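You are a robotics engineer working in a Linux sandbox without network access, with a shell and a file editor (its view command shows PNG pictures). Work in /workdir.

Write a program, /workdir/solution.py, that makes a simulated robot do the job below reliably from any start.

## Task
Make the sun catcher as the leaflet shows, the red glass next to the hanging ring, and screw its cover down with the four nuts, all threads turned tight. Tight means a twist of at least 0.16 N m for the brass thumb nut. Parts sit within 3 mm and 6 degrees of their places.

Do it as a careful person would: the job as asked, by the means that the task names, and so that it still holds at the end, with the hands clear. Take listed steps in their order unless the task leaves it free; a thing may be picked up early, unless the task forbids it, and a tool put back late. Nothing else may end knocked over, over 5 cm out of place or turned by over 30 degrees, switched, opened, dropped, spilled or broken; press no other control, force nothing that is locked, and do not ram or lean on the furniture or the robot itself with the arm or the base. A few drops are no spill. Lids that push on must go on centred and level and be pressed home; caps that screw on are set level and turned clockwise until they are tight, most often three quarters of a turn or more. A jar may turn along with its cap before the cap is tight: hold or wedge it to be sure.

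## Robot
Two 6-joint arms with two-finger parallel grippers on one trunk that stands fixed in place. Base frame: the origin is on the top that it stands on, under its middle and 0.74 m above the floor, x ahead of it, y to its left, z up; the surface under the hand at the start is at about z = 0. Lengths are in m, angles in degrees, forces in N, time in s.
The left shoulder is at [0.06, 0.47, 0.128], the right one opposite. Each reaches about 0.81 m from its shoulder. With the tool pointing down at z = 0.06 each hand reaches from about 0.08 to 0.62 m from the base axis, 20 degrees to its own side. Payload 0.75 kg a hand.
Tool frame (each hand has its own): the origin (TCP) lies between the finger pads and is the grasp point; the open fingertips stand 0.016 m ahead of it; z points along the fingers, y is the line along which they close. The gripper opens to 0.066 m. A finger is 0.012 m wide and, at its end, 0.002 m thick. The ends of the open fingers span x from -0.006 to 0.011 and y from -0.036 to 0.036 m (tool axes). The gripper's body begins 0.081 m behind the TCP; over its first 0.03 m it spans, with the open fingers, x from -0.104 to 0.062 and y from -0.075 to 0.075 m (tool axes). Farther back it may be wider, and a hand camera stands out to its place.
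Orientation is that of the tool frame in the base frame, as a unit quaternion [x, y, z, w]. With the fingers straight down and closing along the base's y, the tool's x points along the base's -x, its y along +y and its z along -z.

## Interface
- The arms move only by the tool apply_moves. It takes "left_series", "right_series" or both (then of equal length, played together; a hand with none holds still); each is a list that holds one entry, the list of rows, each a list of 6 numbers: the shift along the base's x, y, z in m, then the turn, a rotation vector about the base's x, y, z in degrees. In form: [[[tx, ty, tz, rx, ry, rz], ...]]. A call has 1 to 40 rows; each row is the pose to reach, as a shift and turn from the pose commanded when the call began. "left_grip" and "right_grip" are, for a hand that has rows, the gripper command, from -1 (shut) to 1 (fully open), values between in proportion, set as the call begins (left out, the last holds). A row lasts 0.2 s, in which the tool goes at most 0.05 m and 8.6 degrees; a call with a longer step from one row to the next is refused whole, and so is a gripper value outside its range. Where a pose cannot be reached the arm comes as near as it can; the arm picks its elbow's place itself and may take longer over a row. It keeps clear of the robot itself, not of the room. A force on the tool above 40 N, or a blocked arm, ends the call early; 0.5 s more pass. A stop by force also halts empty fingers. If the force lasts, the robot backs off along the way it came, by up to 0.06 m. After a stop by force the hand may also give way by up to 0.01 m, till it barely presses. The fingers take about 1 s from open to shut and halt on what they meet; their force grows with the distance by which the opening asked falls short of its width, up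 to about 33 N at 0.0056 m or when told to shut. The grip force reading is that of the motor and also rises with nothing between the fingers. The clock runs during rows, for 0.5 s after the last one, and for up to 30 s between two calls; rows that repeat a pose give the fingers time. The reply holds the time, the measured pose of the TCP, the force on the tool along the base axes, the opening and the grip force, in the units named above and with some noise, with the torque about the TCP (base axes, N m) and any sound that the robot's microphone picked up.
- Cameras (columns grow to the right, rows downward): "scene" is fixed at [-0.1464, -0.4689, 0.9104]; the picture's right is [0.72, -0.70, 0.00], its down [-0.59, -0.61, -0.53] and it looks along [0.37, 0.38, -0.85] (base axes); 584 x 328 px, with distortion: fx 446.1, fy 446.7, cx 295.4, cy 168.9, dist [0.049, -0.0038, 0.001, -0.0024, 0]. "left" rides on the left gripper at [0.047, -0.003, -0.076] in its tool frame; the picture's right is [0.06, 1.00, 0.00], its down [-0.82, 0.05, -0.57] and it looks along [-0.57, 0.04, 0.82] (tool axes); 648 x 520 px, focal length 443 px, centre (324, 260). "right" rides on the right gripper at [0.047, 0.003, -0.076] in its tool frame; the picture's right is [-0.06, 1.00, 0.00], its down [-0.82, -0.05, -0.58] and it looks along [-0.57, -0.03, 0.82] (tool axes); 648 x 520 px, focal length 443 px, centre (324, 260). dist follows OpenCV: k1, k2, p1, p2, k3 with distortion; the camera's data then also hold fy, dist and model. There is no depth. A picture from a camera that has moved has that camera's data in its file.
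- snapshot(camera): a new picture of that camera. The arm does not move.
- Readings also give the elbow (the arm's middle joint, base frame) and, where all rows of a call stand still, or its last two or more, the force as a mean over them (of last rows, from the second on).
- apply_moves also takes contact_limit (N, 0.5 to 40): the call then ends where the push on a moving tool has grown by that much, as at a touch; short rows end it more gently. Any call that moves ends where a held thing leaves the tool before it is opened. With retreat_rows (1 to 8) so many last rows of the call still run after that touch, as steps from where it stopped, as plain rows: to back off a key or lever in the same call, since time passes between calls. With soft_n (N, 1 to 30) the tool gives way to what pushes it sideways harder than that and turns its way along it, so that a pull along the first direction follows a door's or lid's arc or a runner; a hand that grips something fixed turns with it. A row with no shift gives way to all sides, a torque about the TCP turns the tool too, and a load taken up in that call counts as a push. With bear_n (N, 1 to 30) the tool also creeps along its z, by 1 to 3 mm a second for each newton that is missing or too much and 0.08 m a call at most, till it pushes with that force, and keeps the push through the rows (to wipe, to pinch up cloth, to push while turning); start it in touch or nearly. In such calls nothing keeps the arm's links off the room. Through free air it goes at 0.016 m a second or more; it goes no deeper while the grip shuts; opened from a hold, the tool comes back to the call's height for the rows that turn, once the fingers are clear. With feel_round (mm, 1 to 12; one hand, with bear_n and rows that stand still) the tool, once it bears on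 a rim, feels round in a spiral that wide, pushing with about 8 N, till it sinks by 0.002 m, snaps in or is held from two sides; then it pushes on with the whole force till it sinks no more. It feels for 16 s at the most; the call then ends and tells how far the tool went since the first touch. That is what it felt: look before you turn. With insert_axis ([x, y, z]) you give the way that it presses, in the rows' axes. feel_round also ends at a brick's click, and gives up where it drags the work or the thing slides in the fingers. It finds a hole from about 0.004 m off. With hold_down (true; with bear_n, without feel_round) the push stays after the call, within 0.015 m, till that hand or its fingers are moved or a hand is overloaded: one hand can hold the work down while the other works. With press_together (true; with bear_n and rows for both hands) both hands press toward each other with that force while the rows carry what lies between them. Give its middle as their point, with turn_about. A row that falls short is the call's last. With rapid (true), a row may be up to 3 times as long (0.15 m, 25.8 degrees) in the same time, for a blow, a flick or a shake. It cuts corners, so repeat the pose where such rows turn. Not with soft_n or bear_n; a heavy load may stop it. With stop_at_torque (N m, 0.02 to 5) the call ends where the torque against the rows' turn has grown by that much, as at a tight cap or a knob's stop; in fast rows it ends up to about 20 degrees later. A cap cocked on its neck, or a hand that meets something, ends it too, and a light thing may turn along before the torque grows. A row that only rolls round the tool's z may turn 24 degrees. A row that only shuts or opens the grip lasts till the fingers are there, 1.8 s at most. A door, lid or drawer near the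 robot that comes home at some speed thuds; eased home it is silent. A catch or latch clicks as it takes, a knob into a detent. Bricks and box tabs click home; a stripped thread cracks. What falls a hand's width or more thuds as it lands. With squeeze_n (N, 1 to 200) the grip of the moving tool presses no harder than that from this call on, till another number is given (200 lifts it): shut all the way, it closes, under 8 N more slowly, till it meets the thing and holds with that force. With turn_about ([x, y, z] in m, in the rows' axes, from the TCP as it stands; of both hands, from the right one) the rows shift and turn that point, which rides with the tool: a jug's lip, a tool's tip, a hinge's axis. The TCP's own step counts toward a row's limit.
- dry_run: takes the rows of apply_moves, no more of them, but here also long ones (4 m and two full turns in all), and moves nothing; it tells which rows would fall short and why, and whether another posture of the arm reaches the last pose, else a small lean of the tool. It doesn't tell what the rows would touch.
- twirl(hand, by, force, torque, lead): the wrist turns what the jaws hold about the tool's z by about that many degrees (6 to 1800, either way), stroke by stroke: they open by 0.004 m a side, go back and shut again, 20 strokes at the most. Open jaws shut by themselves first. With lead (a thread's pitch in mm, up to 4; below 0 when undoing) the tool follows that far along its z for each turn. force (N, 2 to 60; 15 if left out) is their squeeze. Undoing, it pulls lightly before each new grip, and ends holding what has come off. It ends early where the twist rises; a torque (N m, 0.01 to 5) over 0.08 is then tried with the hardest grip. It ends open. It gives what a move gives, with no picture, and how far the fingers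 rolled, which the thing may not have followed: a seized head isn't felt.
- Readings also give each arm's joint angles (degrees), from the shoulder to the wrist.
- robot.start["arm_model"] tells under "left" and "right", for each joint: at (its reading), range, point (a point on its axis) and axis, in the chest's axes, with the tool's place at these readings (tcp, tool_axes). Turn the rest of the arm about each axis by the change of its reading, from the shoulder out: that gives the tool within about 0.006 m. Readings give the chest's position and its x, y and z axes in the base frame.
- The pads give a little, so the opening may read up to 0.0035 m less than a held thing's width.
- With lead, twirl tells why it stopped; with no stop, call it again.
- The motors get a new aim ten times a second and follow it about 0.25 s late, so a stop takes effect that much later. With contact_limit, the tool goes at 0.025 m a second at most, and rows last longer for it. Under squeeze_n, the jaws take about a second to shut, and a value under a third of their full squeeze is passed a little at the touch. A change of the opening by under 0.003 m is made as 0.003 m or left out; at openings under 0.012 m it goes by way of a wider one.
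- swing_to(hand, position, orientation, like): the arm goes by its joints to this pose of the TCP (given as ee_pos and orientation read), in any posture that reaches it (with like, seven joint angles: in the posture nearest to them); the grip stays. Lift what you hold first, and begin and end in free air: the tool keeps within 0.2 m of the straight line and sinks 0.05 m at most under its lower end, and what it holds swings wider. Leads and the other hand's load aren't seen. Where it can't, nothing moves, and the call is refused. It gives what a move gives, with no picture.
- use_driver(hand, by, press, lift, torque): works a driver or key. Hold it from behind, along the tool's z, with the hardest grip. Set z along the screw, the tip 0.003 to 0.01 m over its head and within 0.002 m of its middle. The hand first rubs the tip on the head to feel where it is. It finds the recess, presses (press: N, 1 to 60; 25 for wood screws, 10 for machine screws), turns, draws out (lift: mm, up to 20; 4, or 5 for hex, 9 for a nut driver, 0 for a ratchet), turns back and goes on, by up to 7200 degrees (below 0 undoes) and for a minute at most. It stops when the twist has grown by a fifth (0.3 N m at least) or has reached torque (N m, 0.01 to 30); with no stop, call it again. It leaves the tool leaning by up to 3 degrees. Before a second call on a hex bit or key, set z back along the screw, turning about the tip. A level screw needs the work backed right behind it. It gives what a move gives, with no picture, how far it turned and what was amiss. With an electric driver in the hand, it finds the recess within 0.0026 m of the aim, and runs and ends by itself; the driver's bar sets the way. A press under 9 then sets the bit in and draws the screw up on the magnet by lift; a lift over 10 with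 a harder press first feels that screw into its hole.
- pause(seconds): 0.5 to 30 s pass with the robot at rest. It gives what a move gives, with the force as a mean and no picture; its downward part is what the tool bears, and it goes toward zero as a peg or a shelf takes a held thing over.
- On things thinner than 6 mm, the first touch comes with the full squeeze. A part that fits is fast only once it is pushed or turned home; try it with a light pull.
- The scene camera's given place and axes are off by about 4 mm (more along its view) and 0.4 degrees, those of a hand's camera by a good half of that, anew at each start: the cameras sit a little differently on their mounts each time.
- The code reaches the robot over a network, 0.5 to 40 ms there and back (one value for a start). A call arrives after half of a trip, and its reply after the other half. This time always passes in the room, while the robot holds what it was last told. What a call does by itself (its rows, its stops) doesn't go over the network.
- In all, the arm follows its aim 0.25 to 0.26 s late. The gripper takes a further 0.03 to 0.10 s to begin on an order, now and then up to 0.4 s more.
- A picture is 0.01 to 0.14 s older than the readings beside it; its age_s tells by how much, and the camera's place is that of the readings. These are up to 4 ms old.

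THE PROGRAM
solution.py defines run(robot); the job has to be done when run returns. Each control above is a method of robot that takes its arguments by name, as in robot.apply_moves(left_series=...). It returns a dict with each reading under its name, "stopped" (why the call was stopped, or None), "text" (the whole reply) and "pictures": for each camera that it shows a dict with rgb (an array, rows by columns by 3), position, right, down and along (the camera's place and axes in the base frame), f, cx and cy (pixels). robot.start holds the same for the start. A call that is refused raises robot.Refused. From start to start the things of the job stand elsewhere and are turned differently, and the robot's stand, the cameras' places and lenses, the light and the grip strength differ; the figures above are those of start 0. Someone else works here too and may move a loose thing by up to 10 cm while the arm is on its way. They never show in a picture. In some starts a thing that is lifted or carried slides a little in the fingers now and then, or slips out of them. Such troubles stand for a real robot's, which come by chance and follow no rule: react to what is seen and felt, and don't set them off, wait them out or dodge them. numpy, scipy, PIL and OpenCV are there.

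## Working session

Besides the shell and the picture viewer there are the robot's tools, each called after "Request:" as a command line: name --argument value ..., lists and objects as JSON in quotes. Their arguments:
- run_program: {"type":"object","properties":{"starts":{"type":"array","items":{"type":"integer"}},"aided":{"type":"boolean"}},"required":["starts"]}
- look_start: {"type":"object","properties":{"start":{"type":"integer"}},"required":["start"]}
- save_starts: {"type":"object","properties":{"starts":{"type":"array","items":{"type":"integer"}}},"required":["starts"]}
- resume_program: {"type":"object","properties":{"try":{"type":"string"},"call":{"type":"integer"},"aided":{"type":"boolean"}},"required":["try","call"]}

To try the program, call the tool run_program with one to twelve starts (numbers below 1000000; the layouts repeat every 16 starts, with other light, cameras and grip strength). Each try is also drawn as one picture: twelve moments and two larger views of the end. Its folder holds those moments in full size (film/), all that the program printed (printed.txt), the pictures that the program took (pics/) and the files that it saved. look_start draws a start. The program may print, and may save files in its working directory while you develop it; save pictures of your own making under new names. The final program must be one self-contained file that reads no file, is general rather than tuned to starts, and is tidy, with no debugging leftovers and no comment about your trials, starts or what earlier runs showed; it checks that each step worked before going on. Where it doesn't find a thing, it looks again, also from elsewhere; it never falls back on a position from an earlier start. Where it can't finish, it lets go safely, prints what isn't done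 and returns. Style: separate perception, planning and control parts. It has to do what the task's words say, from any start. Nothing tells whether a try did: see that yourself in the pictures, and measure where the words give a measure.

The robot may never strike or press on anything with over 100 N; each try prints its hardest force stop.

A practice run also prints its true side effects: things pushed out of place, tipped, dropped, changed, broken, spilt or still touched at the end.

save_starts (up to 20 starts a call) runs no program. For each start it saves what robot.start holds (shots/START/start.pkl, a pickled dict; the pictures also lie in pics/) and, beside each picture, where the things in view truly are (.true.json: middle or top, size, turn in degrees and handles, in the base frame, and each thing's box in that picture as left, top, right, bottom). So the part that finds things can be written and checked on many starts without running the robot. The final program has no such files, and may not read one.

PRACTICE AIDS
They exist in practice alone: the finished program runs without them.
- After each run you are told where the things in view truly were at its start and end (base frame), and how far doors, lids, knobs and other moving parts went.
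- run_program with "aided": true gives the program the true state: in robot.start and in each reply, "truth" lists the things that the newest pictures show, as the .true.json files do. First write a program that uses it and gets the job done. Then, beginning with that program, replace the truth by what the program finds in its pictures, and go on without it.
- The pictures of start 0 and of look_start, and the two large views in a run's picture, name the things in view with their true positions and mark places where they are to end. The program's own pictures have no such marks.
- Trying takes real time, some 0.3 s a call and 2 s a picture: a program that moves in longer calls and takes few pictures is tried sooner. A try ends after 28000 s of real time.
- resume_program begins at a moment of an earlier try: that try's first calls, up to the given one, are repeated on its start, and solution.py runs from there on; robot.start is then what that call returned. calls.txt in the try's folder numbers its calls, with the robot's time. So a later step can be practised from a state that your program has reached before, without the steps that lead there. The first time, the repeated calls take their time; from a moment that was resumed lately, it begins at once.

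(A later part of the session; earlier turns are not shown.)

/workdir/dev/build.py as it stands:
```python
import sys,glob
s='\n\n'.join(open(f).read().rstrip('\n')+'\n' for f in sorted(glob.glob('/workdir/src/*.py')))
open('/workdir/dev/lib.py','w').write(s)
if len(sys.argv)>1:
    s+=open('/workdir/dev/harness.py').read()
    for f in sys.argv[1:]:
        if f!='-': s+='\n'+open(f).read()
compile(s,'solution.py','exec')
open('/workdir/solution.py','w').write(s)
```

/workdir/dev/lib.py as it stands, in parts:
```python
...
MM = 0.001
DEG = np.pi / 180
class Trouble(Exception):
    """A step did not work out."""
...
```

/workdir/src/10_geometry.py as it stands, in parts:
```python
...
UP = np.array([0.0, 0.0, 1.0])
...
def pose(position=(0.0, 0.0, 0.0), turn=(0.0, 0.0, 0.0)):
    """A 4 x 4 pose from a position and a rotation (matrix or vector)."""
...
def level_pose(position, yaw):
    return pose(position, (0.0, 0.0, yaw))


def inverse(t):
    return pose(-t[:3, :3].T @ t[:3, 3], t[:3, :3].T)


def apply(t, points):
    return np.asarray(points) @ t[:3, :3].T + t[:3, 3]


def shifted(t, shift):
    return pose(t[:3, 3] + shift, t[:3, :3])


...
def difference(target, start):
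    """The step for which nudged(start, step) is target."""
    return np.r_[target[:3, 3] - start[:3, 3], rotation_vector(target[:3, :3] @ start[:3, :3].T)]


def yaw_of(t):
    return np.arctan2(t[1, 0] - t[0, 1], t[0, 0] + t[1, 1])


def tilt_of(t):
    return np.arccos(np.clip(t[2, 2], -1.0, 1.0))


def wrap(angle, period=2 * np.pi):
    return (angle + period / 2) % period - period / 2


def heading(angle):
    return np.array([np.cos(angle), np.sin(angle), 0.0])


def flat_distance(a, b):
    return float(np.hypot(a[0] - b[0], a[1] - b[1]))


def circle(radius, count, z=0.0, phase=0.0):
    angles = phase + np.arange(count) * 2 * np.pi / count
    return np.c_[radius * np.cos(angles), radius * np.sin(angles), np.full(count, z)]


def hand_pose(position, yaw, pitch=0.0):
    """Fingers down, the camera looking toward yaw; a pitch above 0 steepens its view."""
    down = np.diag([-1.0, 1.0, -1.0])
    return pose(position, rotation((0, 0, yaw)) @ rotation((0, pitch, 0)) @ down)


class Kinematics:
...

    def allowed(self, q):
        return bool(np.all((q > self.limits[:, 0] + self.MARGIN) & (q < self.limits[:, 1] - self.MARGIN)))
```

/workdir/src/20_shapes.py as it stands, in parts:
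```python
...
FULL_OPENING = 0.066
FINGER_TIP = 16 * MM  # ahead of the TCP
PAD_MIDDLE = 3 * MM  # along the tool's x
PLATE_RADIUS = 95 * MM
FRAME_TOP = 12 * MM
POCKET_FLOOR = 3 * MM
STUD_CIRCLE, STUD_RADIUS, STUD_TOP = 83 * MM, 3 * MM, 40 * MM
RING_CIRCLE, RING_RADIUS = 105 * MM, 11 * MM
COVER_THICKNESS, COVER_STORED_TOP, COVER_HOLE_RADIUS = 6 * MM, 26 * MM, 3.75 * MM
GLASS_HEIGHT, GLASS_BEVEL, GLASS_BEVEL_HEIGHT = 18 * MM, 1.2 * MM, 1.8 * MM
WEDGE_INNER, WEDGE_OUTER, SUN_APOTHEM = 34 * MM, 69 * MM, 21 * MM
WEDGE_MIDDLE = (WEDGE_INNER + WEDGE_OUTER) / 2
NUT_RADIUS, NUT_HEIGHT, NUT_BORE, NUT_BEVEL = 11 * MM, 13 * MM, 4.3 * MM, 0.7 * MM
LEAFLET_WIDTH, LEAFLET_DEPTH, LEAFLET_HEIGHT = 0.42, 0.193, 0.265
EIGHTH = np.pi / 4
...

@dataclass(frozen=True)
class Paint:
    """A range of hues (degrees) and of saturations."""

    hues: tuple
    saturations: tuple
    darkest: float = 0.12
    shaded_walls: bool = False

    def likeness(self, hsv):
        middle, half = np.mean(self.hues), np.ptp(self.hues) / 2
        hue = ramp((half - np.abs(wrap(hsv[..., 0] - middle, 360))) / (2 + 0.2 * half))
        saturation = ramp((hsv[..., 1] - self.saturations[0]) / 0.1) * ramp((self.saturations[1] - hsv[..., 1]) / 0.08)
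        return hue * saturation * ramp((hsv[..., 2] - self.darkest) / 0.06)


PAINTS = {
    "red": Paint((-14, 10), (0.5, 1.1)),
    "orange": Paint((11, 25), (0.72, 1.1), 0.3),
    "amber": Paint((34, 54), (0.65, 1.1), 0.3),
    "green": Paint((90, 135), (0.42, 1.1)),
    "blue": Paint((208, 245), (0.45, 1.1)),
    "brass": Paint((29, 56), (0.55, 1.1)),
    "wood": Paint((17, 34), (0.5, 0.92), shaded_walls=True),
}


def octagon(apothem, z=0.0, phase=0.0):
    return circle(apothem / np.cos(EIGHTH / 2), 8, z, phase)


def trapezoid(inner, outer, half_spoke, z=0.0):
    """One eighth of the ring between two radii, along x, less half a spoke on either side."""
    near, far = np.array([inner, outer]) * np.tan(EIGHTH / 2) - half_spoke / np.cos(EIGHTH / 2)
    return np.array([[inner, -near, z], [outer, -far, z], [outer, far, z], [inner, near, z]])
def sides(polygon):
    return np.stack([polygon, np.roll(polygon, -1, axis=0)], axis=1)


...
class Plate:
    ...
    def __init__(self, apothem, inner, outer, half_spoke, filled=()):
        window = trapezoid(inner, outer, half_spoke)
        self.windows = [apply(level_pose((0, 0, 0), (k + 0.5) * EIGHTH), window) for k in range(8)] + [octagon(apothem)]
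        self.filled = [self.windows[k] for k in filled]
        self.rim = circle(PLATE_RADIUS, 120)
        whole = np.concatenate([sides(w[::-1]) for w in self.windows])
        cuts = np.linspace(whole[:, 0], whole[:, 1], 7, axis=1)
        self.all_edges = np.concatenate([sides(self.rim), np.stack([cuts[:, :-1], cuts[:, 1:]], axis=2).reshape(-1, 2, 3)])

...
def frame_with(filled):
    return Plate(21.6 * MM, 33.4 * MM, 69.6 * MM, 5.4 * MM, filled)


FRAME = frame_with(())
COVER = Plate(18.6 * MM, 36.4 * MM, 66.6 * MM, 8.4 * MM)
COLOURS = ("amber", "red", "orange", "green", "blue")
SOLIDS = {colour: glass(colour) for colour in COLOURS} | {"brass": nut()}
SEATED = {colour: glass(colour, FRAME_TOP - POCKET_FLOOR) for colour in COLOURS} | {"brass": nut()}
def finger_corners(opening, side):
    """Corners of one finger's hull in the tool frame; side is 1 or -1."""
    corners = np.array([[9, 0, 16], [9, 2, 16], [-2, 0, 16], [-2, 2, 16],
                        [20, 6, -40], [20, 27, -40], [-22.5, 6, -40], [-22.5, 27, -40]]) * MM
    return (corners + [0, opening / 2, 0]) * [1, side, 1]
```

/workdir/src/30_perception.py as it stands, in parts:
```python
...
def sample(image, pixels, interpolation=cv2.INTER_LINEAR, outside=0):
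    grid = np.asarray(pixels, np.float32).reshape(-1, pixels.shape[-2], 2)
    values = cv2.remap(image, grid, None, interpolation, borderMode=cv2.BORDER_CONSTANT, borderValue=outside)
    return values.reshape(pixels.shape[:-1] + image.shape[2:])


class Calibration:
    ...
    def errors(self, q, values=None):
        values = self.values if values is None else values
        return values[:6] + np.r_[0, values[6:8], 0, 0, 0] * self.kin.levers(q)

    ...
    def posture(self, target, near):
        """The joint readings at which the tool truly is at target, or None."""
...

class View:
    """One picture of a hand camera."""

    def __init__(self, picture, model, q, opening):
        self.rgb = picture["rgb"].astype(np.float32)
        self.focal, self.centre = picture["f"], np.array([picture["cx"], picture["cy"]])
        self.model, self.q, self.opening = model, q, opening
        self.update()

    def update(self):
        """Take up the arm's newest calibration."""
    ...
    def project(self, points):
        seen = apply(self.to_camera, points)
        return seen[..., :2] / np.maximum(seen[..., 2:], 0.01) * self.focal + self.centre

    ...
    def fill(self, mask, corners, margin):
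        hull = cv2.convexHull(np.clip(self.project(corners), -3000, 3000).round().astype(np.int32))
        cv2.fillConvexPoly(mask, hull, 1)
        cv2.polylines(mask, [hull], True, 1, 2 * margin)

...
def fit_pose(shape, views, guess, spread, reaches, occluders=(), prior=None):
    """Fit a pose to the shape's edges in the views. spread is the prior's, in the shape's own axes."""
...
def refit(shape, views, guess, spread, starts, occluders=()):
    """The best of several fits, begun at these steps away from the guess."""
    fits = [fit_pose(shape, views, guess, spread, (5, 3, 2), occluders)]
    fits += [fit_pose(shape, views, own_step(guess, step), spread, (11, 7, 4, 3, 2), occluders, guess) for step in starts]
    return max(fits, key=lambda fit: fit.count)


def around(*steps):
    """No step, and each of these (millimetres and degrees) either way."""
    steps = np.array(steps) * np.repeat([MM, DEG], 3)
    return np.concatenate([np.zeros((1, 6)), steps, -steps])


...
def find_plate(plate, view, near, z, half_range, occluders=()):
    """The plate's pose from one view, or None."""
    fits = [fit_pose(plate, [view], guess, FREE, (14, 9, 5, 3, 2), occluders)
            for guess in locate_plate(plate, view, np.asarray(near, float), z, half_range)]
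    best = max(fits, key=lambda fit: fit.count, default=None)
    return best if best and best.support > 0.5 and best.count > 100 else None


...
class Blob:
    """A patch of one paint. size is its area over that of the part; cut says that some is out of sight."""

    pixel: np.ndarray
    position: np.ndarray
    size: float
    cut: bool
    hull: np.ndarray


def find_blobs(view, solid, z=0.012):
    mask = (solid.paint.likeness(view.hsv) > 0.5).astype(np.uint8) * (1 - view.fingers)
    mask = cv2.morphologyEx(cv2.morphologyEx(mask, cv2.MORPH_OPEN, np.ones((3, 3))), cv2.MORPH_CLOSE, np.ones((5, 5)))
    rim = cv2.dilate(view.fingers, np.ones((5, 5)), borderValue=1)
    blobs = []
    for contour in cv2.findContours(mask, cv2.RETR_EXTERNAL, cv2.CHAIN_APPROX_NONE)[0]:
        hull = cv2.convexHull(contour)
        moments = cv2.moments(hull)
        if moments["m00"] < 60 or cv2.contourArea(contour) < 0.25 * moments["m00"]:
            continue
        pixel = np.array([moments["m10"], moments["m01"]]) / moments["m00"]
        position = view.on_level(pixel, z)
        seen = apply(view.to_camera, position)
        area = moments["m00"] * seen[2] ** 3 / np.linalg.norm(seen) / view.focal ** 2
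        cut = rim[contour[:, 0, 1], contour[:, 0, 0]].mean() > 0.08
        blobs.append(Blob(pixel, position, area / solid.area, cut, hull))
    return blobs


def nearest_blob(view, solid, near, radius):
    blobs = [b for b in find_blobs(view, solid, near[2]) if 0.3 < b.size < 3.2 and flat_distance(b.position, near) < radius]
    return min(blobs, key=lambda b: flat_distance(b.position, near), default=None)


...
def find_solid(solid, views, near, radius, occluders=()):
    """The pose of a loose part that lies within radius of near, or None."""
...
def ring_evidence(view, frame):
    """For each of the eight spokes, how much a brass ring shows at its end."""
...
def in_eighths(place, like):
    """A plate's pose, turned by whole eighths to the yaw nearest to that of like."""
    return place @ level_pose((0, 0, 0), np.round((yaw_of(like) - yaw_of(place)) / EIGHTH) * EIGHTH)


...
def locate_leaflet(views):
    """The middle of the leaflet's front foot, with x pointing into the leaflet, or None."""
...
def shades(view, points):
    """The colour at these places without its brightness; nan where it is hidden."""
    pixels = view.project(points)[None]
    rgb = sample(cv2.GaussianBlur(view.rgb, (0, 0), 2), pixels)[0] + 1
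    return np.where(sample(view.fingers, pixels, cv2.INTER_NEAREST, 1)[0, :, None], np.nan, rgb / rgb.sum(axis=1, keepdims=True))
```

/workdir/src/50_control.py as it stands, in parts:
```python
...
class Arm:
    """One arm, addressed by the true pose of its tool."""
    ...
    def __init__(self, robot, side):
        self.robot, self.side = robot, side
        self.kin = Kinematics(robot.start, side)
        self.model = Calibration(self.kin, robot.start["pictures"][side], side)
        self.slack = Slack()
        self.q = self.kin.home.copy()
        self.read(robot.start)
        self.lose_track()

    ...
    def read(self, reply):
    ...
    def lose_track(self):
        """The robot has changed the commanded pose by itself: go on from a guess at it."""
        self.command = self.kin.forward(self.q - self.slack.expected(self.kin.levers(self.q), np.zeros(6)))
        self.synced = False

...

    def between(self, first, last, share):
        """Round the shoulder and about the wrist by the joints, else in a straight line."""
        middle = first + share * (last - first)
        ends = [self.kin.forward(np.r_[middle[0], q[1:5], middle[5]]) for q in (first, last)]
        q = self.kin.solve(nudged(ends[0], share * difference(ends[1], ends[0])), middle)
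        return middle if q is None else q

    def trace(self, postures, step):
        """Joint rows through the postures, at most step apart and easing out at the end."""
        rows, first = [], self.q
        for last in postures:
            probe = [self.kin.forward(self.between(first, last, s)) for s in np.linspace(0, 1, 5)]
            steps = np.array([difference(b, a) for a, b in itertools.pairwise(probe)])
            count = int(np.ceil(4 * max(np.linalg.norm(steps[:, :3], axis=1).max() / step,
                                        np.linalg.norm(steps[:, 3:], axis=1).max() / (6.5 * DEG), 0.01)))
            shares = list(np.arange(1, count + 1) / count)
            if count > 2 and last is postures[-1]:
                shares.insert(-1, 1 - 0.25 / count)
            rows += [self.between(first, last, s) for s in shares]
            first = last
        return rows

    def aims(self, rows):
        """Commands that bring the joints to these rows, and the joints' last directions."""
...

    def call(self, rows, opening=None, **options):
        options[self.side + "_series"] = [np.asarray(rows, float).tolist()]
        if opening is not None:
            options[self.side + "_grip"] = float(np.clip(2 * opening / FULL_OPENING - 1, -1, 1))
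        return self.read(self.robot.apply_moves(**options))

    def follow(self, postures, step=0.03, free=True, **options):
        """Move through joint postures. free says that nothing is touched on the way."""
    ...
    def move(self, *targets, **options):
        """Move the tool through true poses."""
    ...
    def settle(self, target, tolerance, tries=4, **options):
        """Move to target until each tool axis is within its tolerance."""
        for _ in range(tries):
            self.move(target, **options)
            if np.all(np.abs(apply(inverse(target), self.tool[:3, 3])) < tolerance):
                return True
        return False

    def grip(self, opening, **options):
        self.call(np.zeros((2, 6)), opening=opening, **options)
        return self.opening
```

View /workdir/dev/a.png

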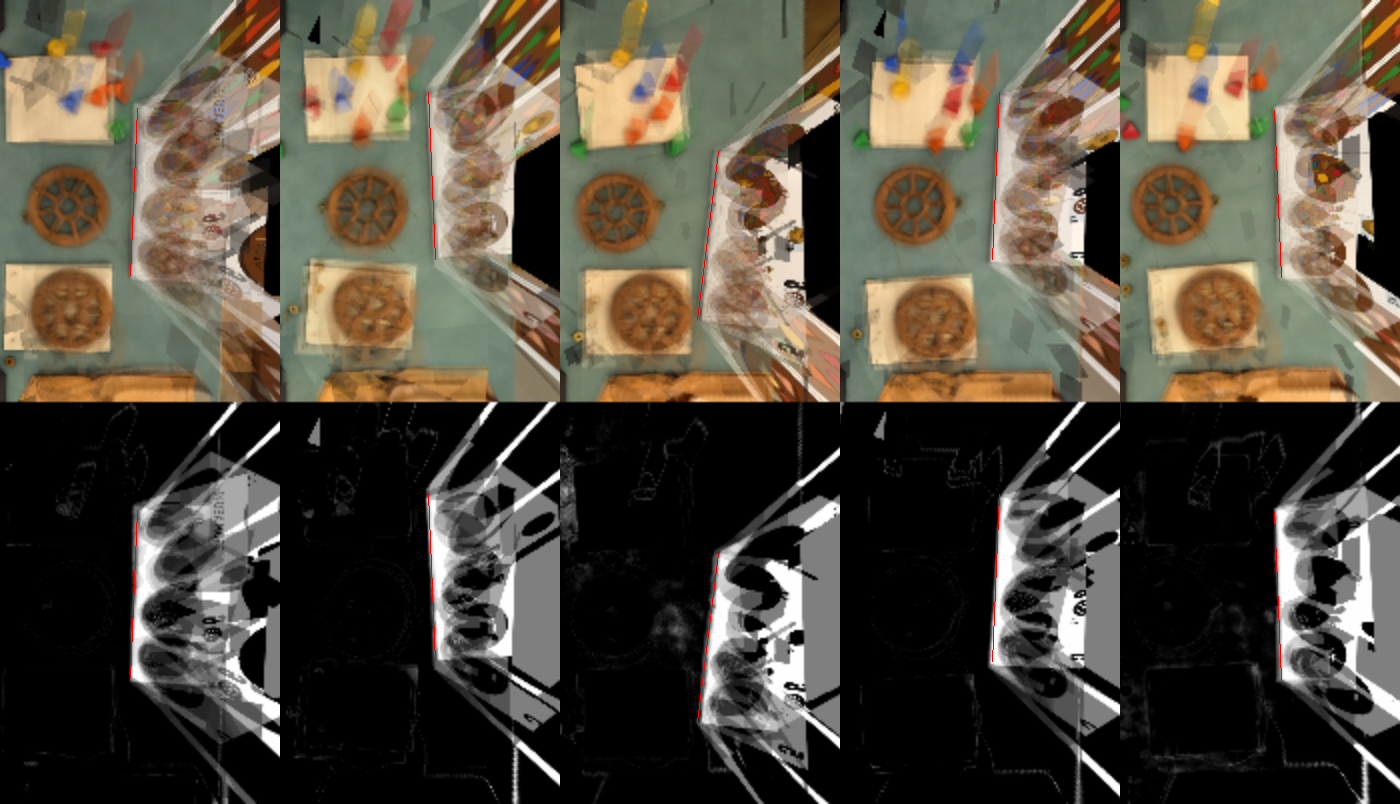

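```bash
cd /workdir && python - <<'E'
s=open('src/30_perception.py').read()
s=s.replace('''class View:
    """One picture of a hand camera."""
''','''def link(models, frames):
    """Turn the arms' first joints until both put the frame in one place; return it, or None if they cannot."""

    def turned(turns):
        feet = [pose(model.kin.points[0]) for model in models]
        return [foot @ pose(turn=model.kin.axes[0] * turn) @ inverse(foot) @ frame
                for model, foot, frame, turn in zip(models, feet, frames, turns)]

    def misses(turns):
        return np.r_[difference(*turned(turns))[[0, 1, 5]] / [MM, MM, 0.3 * DEG], turns / (2 * DEG)]

    result = least_squares(misses, np.zeros(2))
    if np.linalg.norm(result.fun) > 7:
        return None
    for model, turn in zip(models, result.x):
        model.values[0] += turn
    return turned(result.x)[0]


class View:
    """One picture of a hand camera."""
''')
s=s.replace('''    """A patch of one paint. size is its area over that of the part; cut says that some is out of sight."""

    pixel: np.ndarray
    position: np.ndarray
    size: float
    cut: bool
    hull: np.ndarray
''','''    """A patch of one paint. size is its area over that of the part; doubt runs from 0 to about 1."""

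    pixel: np.ndarray
    position: np.ndarray
    size: float
    doubt: float
''')
s=s.replace('''        area = moments["m00"] * seen[2] ** 3 / np.linalg.norm(seen) / view.focal ** 2
        cut = rim[contour[:, 0, 1], contour[:, 0, 0]].mean() > 0.08
        blobs.append(Blob(pixel, position, area / solid.area, cut, hull))
''','''        size = moments["m00"] * seen[2] ** 3 / np.linalg.norm(seen) / view.focal ** 2 / solid.area
        cut = rim[contour[:, 0, 1], contour[:, 0, 0]].mean() > 0.08
        roundness = moments["m00"] / np.pi / cv2.minEnclosingCircle(hull)[1] ** 2
        slant = np.linalg.norm(seen) / (view.eye[2] - z)
        doubt = abs(np.log(size / 1.05)) + 0.3 * cut + 2 * max(0.0, 0.65 - roundness) + 0.3 * max(0.0, slant - 1.3)
        blobs.append(Blob(pixel, position, size, doubt))
''')
s=s.replace('''    rgb = sample(cv2.GaussianBlur(view.rgb, (0, 0), 2), pixels)[0] + 1
    return np.where(sample(view.fingers, pixels, cv2.INTER_NEAREST, 1)[0, :, None], np.nan, rgb / rgb.sum(axis=1, keepdims=True))
''','''    rgb = sample(cv2.GaussianBlur(view.rgb, (0, 0), 2), pixels)[0] + 1
    hidden = (sample(view.fingers, pixels, cv2.INTER_NEAREST, 1)[0] > 0) | (rgb.max(axis=1) < 45)
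    return np.where(hidden[:, None], np.nan, rgb / rgb.sum(axis=1, keepdims=True))
''')
open('src/30_perception.py','w').write(s)

s=open('src/20_shapes.py').read()
s=s.replace('''        self.rim = circle(PLATE_RADIUS, 120)
''','''        self.rim = circle(PLATE_RADIUS, 120)
        self.corners = self.rim[::5] - COVER_THICKNESS * UP
''')
s+='''

@dataclass(frozen=True)
class Slot:
    """Where a part belongs on the frame: the number of its window, or of its stud."""

    kind: str
    number: int = 0

    def __str__(self):
        return {"amber": "the sun", "cover": "the cover", "brass": f"the nut on stud {self.number + 1}"}.get(
            self.kind, f"the {self.kind} glass in pocket {self.number + 1}")

    @property
    def places(self):
        """The part's right poses in the axes of the frame's top, whose x points to the ring."""
        glass_top = POCKET_FLOOR + GLASS_HEIGHT - FRAME_TOP
        if self.kind == "cover":
            return [level_pose((glass_top + COVER_THICKNESS) * UP, 2 * k * EIGHTH) for k in range(4)]
        if self.kind == "brass":
            stud = heading((2 * self.number + 1) * EIGHTH) * STUD_CIRCLE
            return [level_pose(stud + (glass_top + COVER_THICKNESS + NUT_HEIGHT / 2) * UP, k * 15 * DEG) for k in range(24)]
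        middle = (glass_top - GLASS_HEIGHT / 2) * UP
        if self.kind == "amber":
            return [level_pose(middle, (k + 0.5) * EIGHTH) for k in range(8)]
        angle = (self.number + 0.5) * EIGHTH
        return [level_pose(middle + heading(angle) * WEDGE_MIDDLE, angle)]


GLASS_SLOTS = [Slot("amber", 8), Slot("red", 0), Slot("red", 7), Slot("orange", 1), Slot("orange", 6),
               Slot("blue", 3), Slot("blue", 4), Slot("green", 2), Slot("green", 5)]
COVER_SLOT = Slot("cover")
NUT_SLOTS = [Slot("brass", k) for k in (0, 2, 1, 3)]
'''
open('src/20_shapes.py','w').write(s)

s=open('src/50_control.py').read()
old=s[s.index("            count = int(np.ceil(4 * max("):s.index("            rows += [self.between")]
s=s.replace(old,'''            length = 4 * max(np.linalg.norm(steps[:, :3], axis=1).max(),
                             np.linalg.norm(steps[:, 3:], axis=1).max() * step / (6.5 * DEG), 1e-6)
            count = int(np.ceil(length / step))
            shares = list(np.arange(1, count + 1) / count)
            if last is postures[-1]:
                shares[-1:-1] = [1 - rest / length for rest in (12 * MM, 5 * MM, 1.5 * MM) if rest < 0.7 * length / count]
''')
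# between moves to the kinematics
old=s[s.index("    def between(self"):s.index("    def trace(self")]
s=s.replace(old,'').replace('self.between(','self.kin.between(')
g=open('src/10_geometry.py').read()
g=g.replace("    def allowed(self, q):",old.replace('self.kin.','self.').replace('Round the shoulder','A posture on the way: round the shoulder')+"    def allowed(self, q):")
open('src/10_geometry.py','w').write(g)
s=s.replace('''        self.q = self.kin.home.copy()
        self.read''','''        self.q = self.kin.home.copy()
        self.load = None
        self.read''')
s=s.replace('''    def call(self, rows''','''    def can_follow(self, postures):
        """Ask the robot whether it would get through these postures."""
        rows = self.trace(postures, 0.05)
        steps = np.array([difference(c, self.command) for c in self.aims(rows[::-1][::len(rows) // 30 + 1][::-1])[0]])
        try:
            reply = self.robot.dry_run(**{self.side + "_series": [np.c_[steps[:, :3], np.degrees(steps[:, 3:])].tolist()]})
        except self.robot.Refused:
            return False
        return "fall short" not in reply["text"]

    def call(self, rows''')
s=s[:s.index("    def grip(self")]+'''    # ---- in touch with things

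    def grip(self, opening, **options):
        self.call(np.zeros((2, 6)), opening=opening, **options)

    @property
    def holds(self):
        return self.load is not None and abs(self.opening - self.load.part.width) < 6 * MM

    def press(self, rows=3, **options):
        """Bear down where the tool is."""
        self.call(np.zeros((rows, 6)), **options)
        self.lose_track()

    def rise(self, height):
        """Straight up, slowly at first."""
        marks = [mark for mark in (4 * MM, 12 * MM, 24 * MM, 40 * MM) if mark < height - 2 * MM]
        self.call([[0, 0, z, 0, 0, 0] for z in marks + [height]])
        self.lose_track()

    def let_go(self, spare=8 * MM):
        self.load = None
        self.grip(self.opening + spare)
        self.rise(55 * MM)
'''
open('src/50_control.py','w').write(s)
E
cat > src/35_bench.py <<'E'
@dataclass
class Lead:
    """A place where a loose part of some kind was seen."""

    kind: str
    position: np.ndarray
    doubt: float


class Bench:
    """What is known about the things on the table."""

    CELL = 0.01
    GRID = np.stack(np.meshgrid(np.arange(0.0, 0.55, CELL), np.arange(-0.45, 0.451, CELL), 0.0), axis=-1)[:, :, 0]
    TRACKING = np.r_[5 * MM, 5 * MM, 2 * MM, 0.7 * DEG, 0.7 * DEG, 3 * DEG]

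    def __init__(self):
        self.frame = None
        self.leaflet = None
        self.done = []
        self.leads = []
        self.table_shade = {}
        self.bare = np.full(self.GRID.shape[:2], 0.45)

    # ---- the frame and what is on it

    @property
    def top(self):
        """The plate that shows on top of the work, and its pose in the frame's axes."""
        if COVER_SLOT in self.done:
            return COVER, COVER_SLOT.places[0]
        return frame_with([slot.number for slot in self.done]), np.eye(4)

    def position(self, slot):
        return (self.frame @ slot.places[0])[:3, 3]

    def hull(self, slot):
        return apply(self.frame @ slot.places[0], SEATED[slot.kind].corners)

    def track(self, view, occluders=()):
        """Follow the frame from where it was; False if it is not seen there."""
        plate, offset = self.top
        occluders = list(occluders) + [self.hull(slot) for slot in self.done if slot.kind == "brass"]
        prior = level_pose(np.r_[self.frame[:2, 3], FRAME_TOP], yaw_of(self.frame)) @ offset
        fits = [fit_pose(plate, [view], self.frame @ offset, self.TRACKING, reaches, occluders, prior)
                for reaches in ((6, 3, 2), (22, 15, 10, 6, 3, 2))]
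        fit = max(fits, key=lambda fit: fit.count)
        if fit.support < 0.6 or fit.count < 60:
            return False
        self.frame = fit.place @ inverse(offset)
        return True

    def sits(self, view, slot):
        """Whether the view shows the slot's part in its place; None if it hardly shows that place."""
        shape, place = SEATED[slot.kind], self.frame @ slot.places[0]
        nearer = [other for other in self.done if other != slot and other.kind != "cover"
                  and flat_distance(self.position(other), view.eye) < flat_distance(place[:3, 3], view.eye)]
        occluders = [self.hull(other) for other in nearer]
        snug = fit_pose(shape, [view], place, np.r_[[0.5 * MM] * 3, 0.3 * DEG, 0.3 * DEG, 1 * DEG], (7, 4, 3, 2), occluders)
        if snug.in_sight < 0.5:
            return None
        pixels = view.project(apply(snug.place, circle(7.5 * MM, 12, shape.corners[:, 2].max())))[None]
        painted = np.mean(shape.paint.likeness(sample(view.hsv, pixels)) > 0.3)
        away = inverse(place) @ snug.place
        return snug.support > 0.55 and painted > 0.3 and np.linalg.norm(away[:3, 3]) < 2.5 * MM and tilt_of(away) < 5 * DEG

    # ---- loose parts and bare table

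    def explained(self, view):
        """The mask of the studs, the ring and the parts that are in their places."""
        hulls = [self.hull(slot) for slot in self.done if slot.kind != "cover"]
        hulls.append(apply(self.frame, circle(RING_RADIUS, 8) + heading(0) * RING_CIRCLE))
        for stud in circle(STUD_CIRCLE, 4, phase=EIGHTH):
            hulls.append(apply(self.frame, stud + np.r_[circle(STUD_RADIUS, 4), circle(STUD_RADIUS, 4, STUD_TOP - FRAME_TOP)]))
        mask = np.zeros_like(view.fingers)
        for hull in hulls:
            view.fill(mask, hull, 2)
        return mask

    def on_leaflet(self, position):
        if self.leaflet is None:
            return False
        x, y, _ = apply(inverse(self.leaflet), position)
        return x > -5 * MM and abs(y) < LEAFLET_WIDTH / 2 + 0.5 * x

    def notice(self, view):
        """Note the loose parts and the bare table that an empty hand's view shows."""
        explained = self.explained(view)
        for kind, solid in SOLIDS.items():
            for blob in find_blobs(view, solid):
                column, row = blob.pixel.astype(int)
                if blob.doubt < 1.0 and not explained[row, column] and not self.on_leaflet(blob.position):
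                    self.add_lead(Lead(kind, blob.position, blob.doubt))
        seen = shades(view, self.GRID.reshape(-1, 3)).reshape(self.GRID.shape)
        off = np.linalg.norm(seen - self.table_shade[view.model], axis=-1)
        self.bare = np.where(np.isnan(off), self.bare, 0.7 * self.bare + 0.3 * (off < 0.055))

    def add_lead(self, lead):
        same = [old for old in self.leads if old.kind == lead.kind and flat_distance(old.position, lead.position) < 0.025]
        if all(lead.doubt < old.doubt + 0.15 for old in same):
            self.forget(lead.kind, lead.position, 0.025)
            self.leads.append(lead)

    def forget(self, kind, position, radius=0.03):
        self.leads = [lead for lead in self.leads if lead.kind != kind or flat_distance(lead.position, position) >= radius]

    def learn_table(self, views):
        """Take the table's colour, as this camera sees it, from round the frame."""
        points = np.r_[self.frame[:2, 3], 0.0] + circle(PLATE_RADIUS + 0.02, 60)
        self.table_shade[views[0].model] = np.nanmedian(np.concatenate([shades(view, points) for view in views]), axis=0)

    def bare_spots(self):
        """Places on the table, and how far round each it looks bare."""
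        radii = cv2.distanceTransform((self.bare > 0.5).astype(np.uint8), cv2.DIST_L2, 5) * self.CELL
        return self.GRID.reshape(-1, 3), radii.ravel()
E
cat > src/40_planning.py <<'E'
# ======================================================================
# Planning: where to look from, how to grip and which way to go
# ======================================================================

SAFE_HEIGHT = 50 * MM  # fingers and their load cross the table above this
EASY_REACH = 0.57  # from a shoulder to its wrist, seen from above
WANTED_ROOM, LEAST_ROOM = 25 * MM, 6 * MM

# Stances of a hand that looks at a point: how far behind it, how high, and its pitch.
WIDE = [(0.09, 0.22, 0), (0.18, 0.17, -18), (0.0, 0.21, 18)]
NEAR = [(0.03, 0.15, 0), (0.1, 0.13, -18)]
CLOSE = [(0.015, 0.09, 0), (0.05, 0.085, -22), (-0.015, 0.09, 22), (0.08, 0.075, -40)]
ASIDE = [(0.2, 0.11, -28), (0.22, 0.14, -22)]


def hand_points():
    """Points on the outside of the gripper's body and wrist, in the tool frame."""
    points = [circle(0.04, 8, z) for z in (-0.17, -0.24)]
    for (low, high), half, z in itertools.product([(-0.104, 0.075)], [0.028], (-0.081, -0.12)):
        points += [np.linspace((low, y, z), (high, y, z), 8) for y in (-half, 0.0, half)]
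    for y, z in itertools.product((-0.075, 0.075), (-0.081, -0.11)):
        points.append(np.linspace((-0.04, y, z), (0.04, y, z), 5))
    return np.concatenate(points)


HAND = hand_points()
FINGERS = np.concatenate([finger_corners(0.045, side) for side in (-1, 1)])


@dataclass(frozen=True)
class Part:
    """A kind of part as the hands see it.

    width lies between the faces that are gripped, and the fingers open by spare more.
    Each grip is a pose of the tool in the part's axes, with what speaks against it.
    """

    kind: str
    shape: object
    width: float
    spare: float
    grips: list


@dataclass
class Load:
    """A part in the fingers, and its pose in the tool frame."""

    part: Part
    held: np.ndarray

    def corners(self, tool):
        return apply(tool @ self.held, self.part.shape.corners)


def grips_at(tips, turns, pad, pitches=(0, 10, -10, 20, -20, 30, -30), rolls=(0, 9, -9, 18, -18)):
    """Grips with the fingertips' middle at tips, the place pad along the tool's x on it."""
    return [(abs(pitch) / 10 + abs(roll) / 3, hand_pose(tips, turn, pitch * DEG) @ pose(turn=(roll * DEG, 0, 0))
             @ pose((-pad, 0, -FINGER_TIP))) for turn, pitch, roll in itertools.product(turns, pitches, rolls)]


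def make_parts():
    square, eighths, depth = (np.pi / 2, -np.pi / 2), np.arange(8) * EIGHTH, 8 * MM
    tips = (GLASS_HEIGHT / 2 - depth) * UP
    parts = [Part(colour, SOLIDS[colour], WEDGE_OUTER - WEDGE_INNER, 11 * MM, grips_at(tips, square, PAD_MIDDLE))
             for colour in COLOURS if colour != "amber"]
    parts.append(Part("amber", SOLIDS["amber"], 2 * SUN_APOTHEM, 11 * MM, grips_at(tips, eighths, PAD_MIDDLE, rolls=[0])))
    parts.append(Part("brass", SOLIDS["brass"], 2 * NUT_RADIUS, 11 * MM,
                      grips_at((NUT_HEIGHT / 2 - 9 * MM) * UP, np.arange(12) * 30 * DEG, 0.0, rolls=[0])))
    hub = [grips_at(heading(angle) * 28.5 * MM - depth * UP, np.add(square, angle), PAD_MIDDLE, [0], [0])
           for angle in eighths + EIGHTH / 2]
    parts.append(Part("cover", COVER, 20 * MM, 19 * MM, sum(hub, [])))
    return {part.kind: part for part in parts}


PARTS = make_parts()


def crowding(room):
    return max(0.0, 1 - room / WANTED_ROOM) * 6


class Planner:
    """Chooses poses and routes that the arms reach and that keep the hands off everything."""

    def __init__(self, arms, bench):
        self.arms, self.bench = arms, bench
        self.posts = [((0.0, 0.0), 0.05, 0.08), ((0.0, 0.0), 0.035, 2.0)]
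        for arm in arms:
            self.posts += [(arm.kin.shoulder[:2], 0.09, 0.08), (arm.kin.shoulder[:2], 0.06, 0.19)]

    # ---- room and reach

    def distance(self, points):
        """How near the points come to the mast, the arms' bases and the leaflet."""
        gaps = [np.maximum(np.linalg.norm(points[:, :2] - middle, axis=1) - radius, points[:, 2] - top)
                for middle, radius, top in self.posts]
        if self.bench.leaflet is not None:
            x, y, z = apply(inverse(self.bench.leaflet), points).T
            lean = np.arctan2(LEAFLET_DEPTH / 2, LEAFLET_HEIGHT)
            face = (np.abs(x - LEAFLET_DEPTH / 2) - LEAFLET_DEPTH / 2) * np.cos(lean) + z * np.sin(lean)
            gaps.append(np.maximum(face, np.abs(y) - LEAFLET_WIDTH / 2 - 0.01))
        return np.min(gaps, axis=0)

    def room(self, tool, load=None):
        body, rest = apply(tool, HAND), [apply(tool, FINGERS)] + ([load.corners(tool)] if load else [])
        return min(self.distance(np.concatenate([body] + rest)).min(), body[:, 2].min() - 0.03)

    @staticmethod
    def stretch(arm, point):
        return flat_distance(arm.kin.shoulder, point)

    def arm_for(self, position, goal=None, empty=False):
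        """The arm that gets at position; of two that do, the one nearer to goal."""
        goal = position if goal is None else goal
        arms = [arm for arm in self.arms if not (empty and arm.load)]
        return min(arms, key=lambda arm: (max(self.stretch(arm, position), EASY_REACH), self.stretch(arm, goal)))

    @staticmethod
    def raised(tool, load=None):
        lowest = min(apply(tool, FINGERS)[:, 2].min(), load.corners(tool)[:, 2].min() if load else np.inf)
        return shifted(tool, max(0.0, SAFE_HEIGHT - lowest) * UP)

    @staticmethod
    def parking(arm):
        side = np.sign(arm.kin.shoulder[1])
        return hand_pose(arm.kin.shoulder * [1, 1, 0] + [0.2, -0.11 * side, 0.17], -side * 35 * DEG)

    # ---- routes

    @staticmethod
    def postures(arm, tools):
        result, q = [], arm.q
        for tool in tools:
            q = arm.model.posture(tool, q)
            if q is None:
                return None
            result.append(q)
        return result

    def route(self, arm, target):
        """Postures that lead up, across and down to target, or None."""
        start, load = arm.tool, arm.load
        first, last = self.raised(start, load), self.raised(target, load)
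        ends = self.postures(arm, [first, last, target])
        if ends is None:
            ends = self.postures(arm, [start, last, target])
        if ends is None:
            return None
        side, height = np.sign(arm.kin.shoulder[1]), max(first[2, 3], last[2, 3], 0.09)
        ways = [[]]
        for x, y in ((0.27, 0.2), (0.27, 0.1), (0.3, 0.3)):
            hub = arm.model.posture(hand_pose((x, y * side, height), -side * 50 * DEG), arm.q)
            if hub is not None:
                arrive, leave = (np.r_[hub[:5], end[5]] for end in ends[:2])
                ways += [[(arrive + leave) / 2], [arrive, leave]]
        wanted = min(WANTED_ROOM, self.room(first, load), self.room(last, load)) - 4 * MM
        best, most = None, -np.inf
        for way in ways:
            stops = [ends[0], *way, ends[1]]
            room = min(self.room(arm.model.tool(arm.kin.between(a, b, share)), load)
                       for a, b in itertools.pairwise(stops) for share in np.linspace(0, 1, 14))
            if room > most:
                best, most = stops, room
            if room >= wanted:
                break
        if most < min(wanted, LEAST_ROOM):
            return None
        stops = [arm.q] + best + [ends[2]]
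        return [b for a, b in itertools.pairwise(stops) if np.abs(b - a).max() > 0.2 * DEG] or [ends[2]]

    def first_feasible(self, arm, options):
        """Of (choice, tool poses) options, the first choice that the arm can carry out, and the route to it."""
        trials = 0
        for choice, tools in options:
            onward = self.postures(arm, tools)
            route = self.route(arm, tools[0]) if onward else None
            if route:
                if arm.can_follow(route + onward[1:]):
                    return choice, route
                trials += 1
                if trials > 40:
                    break
        raise Trouble(f"the {arm.side} hand finds no way there")

    # ---- looking

    def viewpoint(self, arm, point, stances, unlike=(), facing=None):
        """The route to a pose that shows point, from another side than the views in unlike."""
        out = np.arctan2(*(point - arm.kin.shoulder)[1::-1])
        facing = out if facing is None else facing
        options = []
        for (rank, (back, height, pitch)), yaw in itertools.product(enumerate(stances), facing + np.arange(18) * 20 * DEG):
            tool = hand_pose(np.r_[point[:2], height] - back * heading(yaw), yaw, pitch * DEG)
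            room = self.room(tool, arm.load)
            alike = sum(max(0.0, 1 - abs(wrap(yaw - np.arctan2(*-view.tool[1::-1, 0]))) / (60 * DEG)) for view in unlike)
            if room > LEAST_ROOM + 5 * MM and self.stretch(arm, apply(tool, -0.2 * UP)) > 0.13:
                options.append((abs(wrap(yaw - facing)) + 1.5 * rank + 5 * alike + crowding(room - 0.01), tool))
        options.sort(key=lambda option: option[0])
        return self.first_feasible(arm, ((None, [tool]) for _, tool in options))[1]

    def search_spots(self, near):
        """Points that between them show all of the table within reach, the nearest first."""
        spots = [np.array([x, y, 0.0]) for x in (0.03, 0.22, 0.41) for y in np.arange(-3, 4) * 0.17]
        spots = [spot for spot in spots if self.distance(spot[None])[0] > 0.02]
        return sorted(spots, key=lambda spot: flat_distance(spot, near))

    # ---- gripping and placing

    def placings(self, arm, load, places):
        """(cost, place) for the places to which the arm can easily bring its load, the best first."""
        result = []
        for place in places:
            tool = place @ inverse(load.held)
            wrist = apply(tool, -0.2 * UP)
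            room, stretch = self.room(tool, load), self.stretch(arm, wrist)
            askew = np.arccos(np.clip(-tool[2, 2], -1, 1)) > (6 if load.part.kind == "brass" else 35) * DEG
            if room > LEAST_ROOM and stretch < EASY_REACH and not askew:
                twist = abs(wrap(np.arctan2(*-tool[1::-1, 0]) - np.arctan2(*(wrist - arm.kin.shoulder)[1::-1])))
                if twist < 160 * DEG:
                    result.append((crowding(room) + twist / 3 + 10 * max(0.0, stretch - 0.5), place))
        return sorted(result, key=lambda placing: placing[0])

    def grasp(self, arm, part, lying, places):
        """A grip on the part where it lies, if possible one that also serves to place it, and the route."""
        options = []
        for cost, grip in part.grips:
            tool = lying @ grip
            before = tool @ pose((0, 0, -16 * MM))
            room = min(self.room(tool), self.room(before))
            if room > LEAST_ROOM:
                placings = self.placings(arm, Load(part, inverse(grip)), places)
                twist = abs(difference(tool, arm.tool)[5])
                options.append((cost + crowding(room) + twist / 5 + (placings[0][0] if placings else 8), grip, [before, tool]))
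        options.sort(key=lambda option: option[0])
        return self.first_feasible(arm, (option[1:] for option in options))

    def placing(self, arm, places):
        """The best of the places for the arm's load and the route to above it."""
        options = []
        for _, place in self.placings(arm, arm.load, places):
            tool = place @ inverse(arm.load.held)
            options.append((place, [self.raised(tool, arm.load), tool]))
        return self.first_feasible(arm, options)

    def resting_places(self, arm, goal):
        """Poses on bare table for the arm's load, from which the arm that suits goal can take it."""
        corners, taker = arm.load.part.shape.corners, self.arm_for(goal)
        radius = np.linalg.norm(corners[:, :2], axis=1).max() + 12 * MM
        spots, bare = self.bench.bare_spots()
        others = [(self.bench.frame[:3, 3], PLATE_RADIUS)] + [(lead.position, 0.025) for lead in self.bench.leads]
        for middle, size in others:
            bare = np.minimum(bare, np.linalg.norm(spots[:, :2] - middle[:2], axis=1) - size)
        room = self.distance(spots + 0.1 * UP)
        own, taken = (np.linalg.norm(spots[:, :2] - each.kin.shoulder[:2], axis=1) for each in (arm, taker))
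        cost = (40 * np.maximum(0, radius + 0.015 - bare) + 30 * np.maximum(0, 0.12 - room) + 10 * (taken > EASY_REACH - 0.005)
                + 20 * np.maximum(0, np.maximum(own, taken) - 0.53) + np.linalg.norm(spots - goal, axis=1))
        fit = np.flatnonzero((bare > radius) & (room > 0.07) & (own < EASY_REACH - 0.005) & (own > 0.2))
        for i in fit[np.argsort(cost[fit])][:12]:
            yield [level_pose(spots[i] - corners[:, 2].min() * UP, k * 30 * DEG) for k in range(12)]
E
cat > src/60_job.py <<'E'
# ======================================================================
# Control: the job, step by step
# ======================================================================

IN_HAND = np.r_[2 * MM, 3 * MM, 3 * MM, 5 * DEG, 4 * DEG, 3 * DEG]
STILL = np.r_[[2 * MM] * 3, [2 * DEG] * 3]

# The views that calibrate an arm: its turn from straight out, then the stance.
CALIBRATING = [(0, (0.12, 0.22, 0)), (0, (0.2, 0.1, -25)), (-70, (0.01, 0.1, 0)), (0, (0.0, 0.09, 0)),
               (0, (0.03, 0.15, 10)), (70, (0.01, 0.1, 0)), (130, (0.02, 0.12, 10))]


class Job:
    TRIES = 7

    def __init__(self, robot):
        self.robot = robot
        self.arms = [Arm(robot, "right"), Arm(robot, "left")]
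        self.bench = Bench()
        self.planner = Planner(self.arms, self.bench)
        self.ready = False
        self.last_seen = None

    # ---- getting about and looking

    def park(self, arm):
        target = self.planner.parking(arm)
        if np.linalg.norm(arm.tool[:3, 3] - target[:3, 3]) > 0.04:
            arm.follow(self.planner.first_feasible(arm, [(None, [target])])[1])

    def give_way_to(self, arm):
        for other in self.arms:
            if other is not arm:
                self.park(other)

    def look(self, arm):
        view = arm.look()
        if self.ready and arm.load is None:
            self.bench.notice(view)
        return view

    def look_at(self, arm, point, stances, unlike=(), facing=None):
        self.give_way_to(arm)
        arm.follow(self.planner.viewpoint(arm, point, stances, unlike, facing), opening=FULL_OPENING)
        return self.look(arm)

    def search(self, near):
        """Views of the table, from near outward, each with its arm and the point looked at."""
        for spot in [np.r_[near[:2], 0.0]] + self.planner.search_spots(near):
            arm = self.planner.arm_for(spot, empty=True)
            try:
                yield arm, spot, self.look_at(arm, spot, WIDE)
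            except Trouble:
                continue

    def find_frame(self, near):
        """Find the frame anew, and tell from its ring how it is turned."""
        plate, offset = self.bench.top
        for arm, spot, view in self.search(near):
            fit = find_plate(plate, view, spot, FRAME_TOP + offset[2, 3], 0.14)
            views, evidence = [], np.zeros(8)
            while fit and fit.support > 0.7 and len(views) < 4:
                place = in_eighths(fit.place, views[-1][1]) if views else fit.place
                views.append((view, place))
                evidence += ring_evidence(view, place @ inverse(offset))
                if len(views) > 1 and np.diff(np.sort(evidence))[-1] > 0.35:
                    self.bench.frame = place @ inverse(offset) @ level_pose((0, 0, 0), evidence.argmax() * EIGHTH)
                    return
                view = self.look_at(arm, place[:3, 3], NEAR, [seen for seen, _ in views[1:]])
                fit = find_plate(plate, view, place[:3, 3], FRAME_TOP + offset[2, 3], 0.06)
        raise Trouble("the frame is nowhere to be seen")

    # ---- getting ready

    def calibrate(self, arm):
        """Fit the arm's calibration to views of the frame; return the frame and the views."""
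        middle = self.bench.frame[:3, 3]
        out = np.arctan2(*(middle - arm.kin.shoulder)[1::-1])
        views, sightings = [], []
        for turn, stance in CALIBRATING:
            try:
                view = self.look_at(arm, middle, [stance], facing=out + turn * DEG * np.sign(arm.kin.shoulder[1]))
            except Trouble:
                continue
            fit = find_plate(FRAME, view, middle, FRAME_TOP, 0.06)
            if fit and fit.support > 0.75:
                views.append(view)
                sightings.append((view.q, view.to_camera @ in_eighths(fit.place, self.bench.frame)))
        if len(views) < 4:
            raise Trouble(f"the {arm.side} camera saw the frame too seldom")
        frame, misses = arm.model.fit(sightings)
        if np.sort(misses)[-1] > 12:
            raise Trouble(f"the {arm.side} camera's views of the frame disagree")
        return frame, views

    def get_ready(self):
        """Find the frame, calibrate both arms on it, and look the table over."""
        for arm in self.arms:
            self.park(arm)
        self.find_frame(np.array([0.3, 0.0, 0.0]) if self.bench.frame is None else self.bench.frame[:3, 3])
        frames, views = zip(*(self.calibrate(arm) for arm in self.arms))
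        frame = link([arm.model for arm in self.arms], frames)
        if frame is None:
            raise Trouble("the two cameras disagree on where the frame is")
        everything = sum(views, [])
        for view in everything:
            view.update()
        evidence = sum(ring_evidence(view, frame) for view in everything)
        self.bench.frame = frame @ level_pose((0, 0, 0), evidence.argmax() * EIGHTH)
        self.bench.leaflet = locate_leaflet(everything)
        for arm, own in zip(self.arms[::-1], views[::-1]):
            self.bench.learn_table(own)
            for x, y in ((0.4, 0.24), (0.24, 0.26), (0.08, 0.25), (0.14, 0.06)):
                try:
                    everything.append(self.look_at(arm, np.array([x, y * np.sign(arm.kin.shoulder[1]), 0.0]), WIDE))
                except Trouble:
                    continue
        self.bench.leaflet = locate_leaflet(everything)
        for view in everything:
            self.bench.notice(view)
        self.ready = True
        return True

    # ---- finding and taking a part

    def examine(self, arm, kind, position):
        """The pose of the part that seems to lie at position, from close by; or None."""
        solid, views = SOLIDS[kind], []
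        for _ in range(3):
            views.append(self.look_at(arm, position, CLOSE, views))
            blob = nearest_blob(views[-1], solid, position, 0.04)
            if blob is None and len(views) == 1:
                continue
            position = position if blob is None else blob.position
            if len(views) > 1:
                fit = find_solid(solid, views, position, 0.03)
                if fit is None or fit.support < 0.45:
                    return None
                if fit.support > (0.84 if len(views) == 2 else 0.68) - 0.08 * (kind == "brass"):
                    return fit.place
        return None

    def seek(self, slot):
        """Find a loose part for the slot; return the arm that should take it and its pose."""
        goal, tried = self.bench.position(slot), []
        near = goal if self.last_seen is None else self.last_seen
        searching = None
        while True:
            leads = [lead for lead in self.bench.leads if lead.kind == slot.kind
                     and all(flat_distance(lead.position, old) > 0.025 for old in tried)
                     and min(self.planner.stretch(arm, lead.position) for arm in self.arms) < 0.62]
            lead = min(leads, key=lambda lead: flat_distance(lead.position, near) + 0.6 * lead.doubt, default=None)
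            if lead is None:
                searching = searching or self.search(tried[0] if tried else near)
                if next(searching, None) is None:
                    raise Trouble("no such part is to be seen")
                continue
            tried.append(lead.position)
            arm = self.planner.arm_for(lead.position, goal)
            try:
                place = self.examine(arm, slot.kind, lead.position)
            except Trouble:
                place = None
            self.bench.forget(slot.kind, lead.position)
            if place is not None:
                self.bench.add_lead(Lead(slot.kind, place[:3, 3], 0.0))
                return arm, place

    def take(self, arm, slot, lying):
        """Grip the part, lift it, and see how it sits in the fingers."""
        part = PARTS[slot.kind]
        self.last_seen = lying[:3, 3]
        grip, route = self.planner.grasp(arm, part, lying, [self.bench.frame @ place for place in slot.places])
        arm.follow(route, opening=part.width + part.spare)
        fit = refit(part.shape, [arm.look()], lying, STILL, around((3, 0, 0, 0, 0, 0), (0, 3, 0, 0, 0, 0)))
        if fit.support < 0.55:
            raise Trouble("the part is no longer where it was")
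        lying = fit.place
        target = lying @ grip
        arm.settle(target @ pose((0, 0, -11 * MM)), np.array([1.5, 2.0, 2.5]) * MM, step=0.01)
        arm.settle(target, np.array([1.2, 2.0, 1.3]) * MM, tries=3, step=0.01, free=False)
        if apply(inverse(target), arm.tool[:3, 3])[2] < -3.5 * MM:
            raise Trouble("the fingers do not get down beside the part")
        arm.grip(0.0)
        arm.load = Load(part, inverse(arm.tool) @ lying)
        if not arm.holds:
            arm.load = None
            arm.grip(part.width + part.spare)
            raise Trouble("the fingers did not close on the part's faces")
        self.bench.forget(slot.kind, lying[:3, 3])
        arm.move(self.planner.raised(shifted(arm.tool, 0.02 * UP), arm.load), step=0.015, free=False)
        self.check_load(arm, arm.look())

    def check_load(self, arm, view):
        """See how the load sits in the fingers now."""
        load = arm.load
        if not arm.holds:
            raise Trouble("the part has left the fingers")
        starts = around((0, 3, 0, 0, 0, 0), (0, 0, 3, 0, 0, 0), (0, 0, 0, 9, 0, 0), (0, 0, 0, 0, 7, 0))
        fit = refit(load.part.shape, [view], view.tool @ load.held, IN_HAND, starts)
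        if fit.support < 0.55:
            raise Trouble("the part is not seen in the fingers as it should be")
        load.held = inverse(view.tool) @ fit.place

    def set_down(self, arm, goal):
        """Put the load on bare table, where the arm that suits goal can take it."""
        load = arm.load
        self.give_way_to(arm)
        for places in self.planner.resting_places(arm, goal):
            try:
                place, route = self.planner.placing(arm, places)
            except Trouble:
                continue
            arm.follow(route)
            arm.move(shifted(place, 6 * MM * UP) @ inverse(load.held), step=0.015, free=False)
            arm.press(rows=6, bear_n=2)
            arm.let_go(load.part.spare)
            self.last_seen = place[:3, 3]
            self.bench.add_lead(Lead(load.part.kind, place[:3, 3], 0.0))
            return
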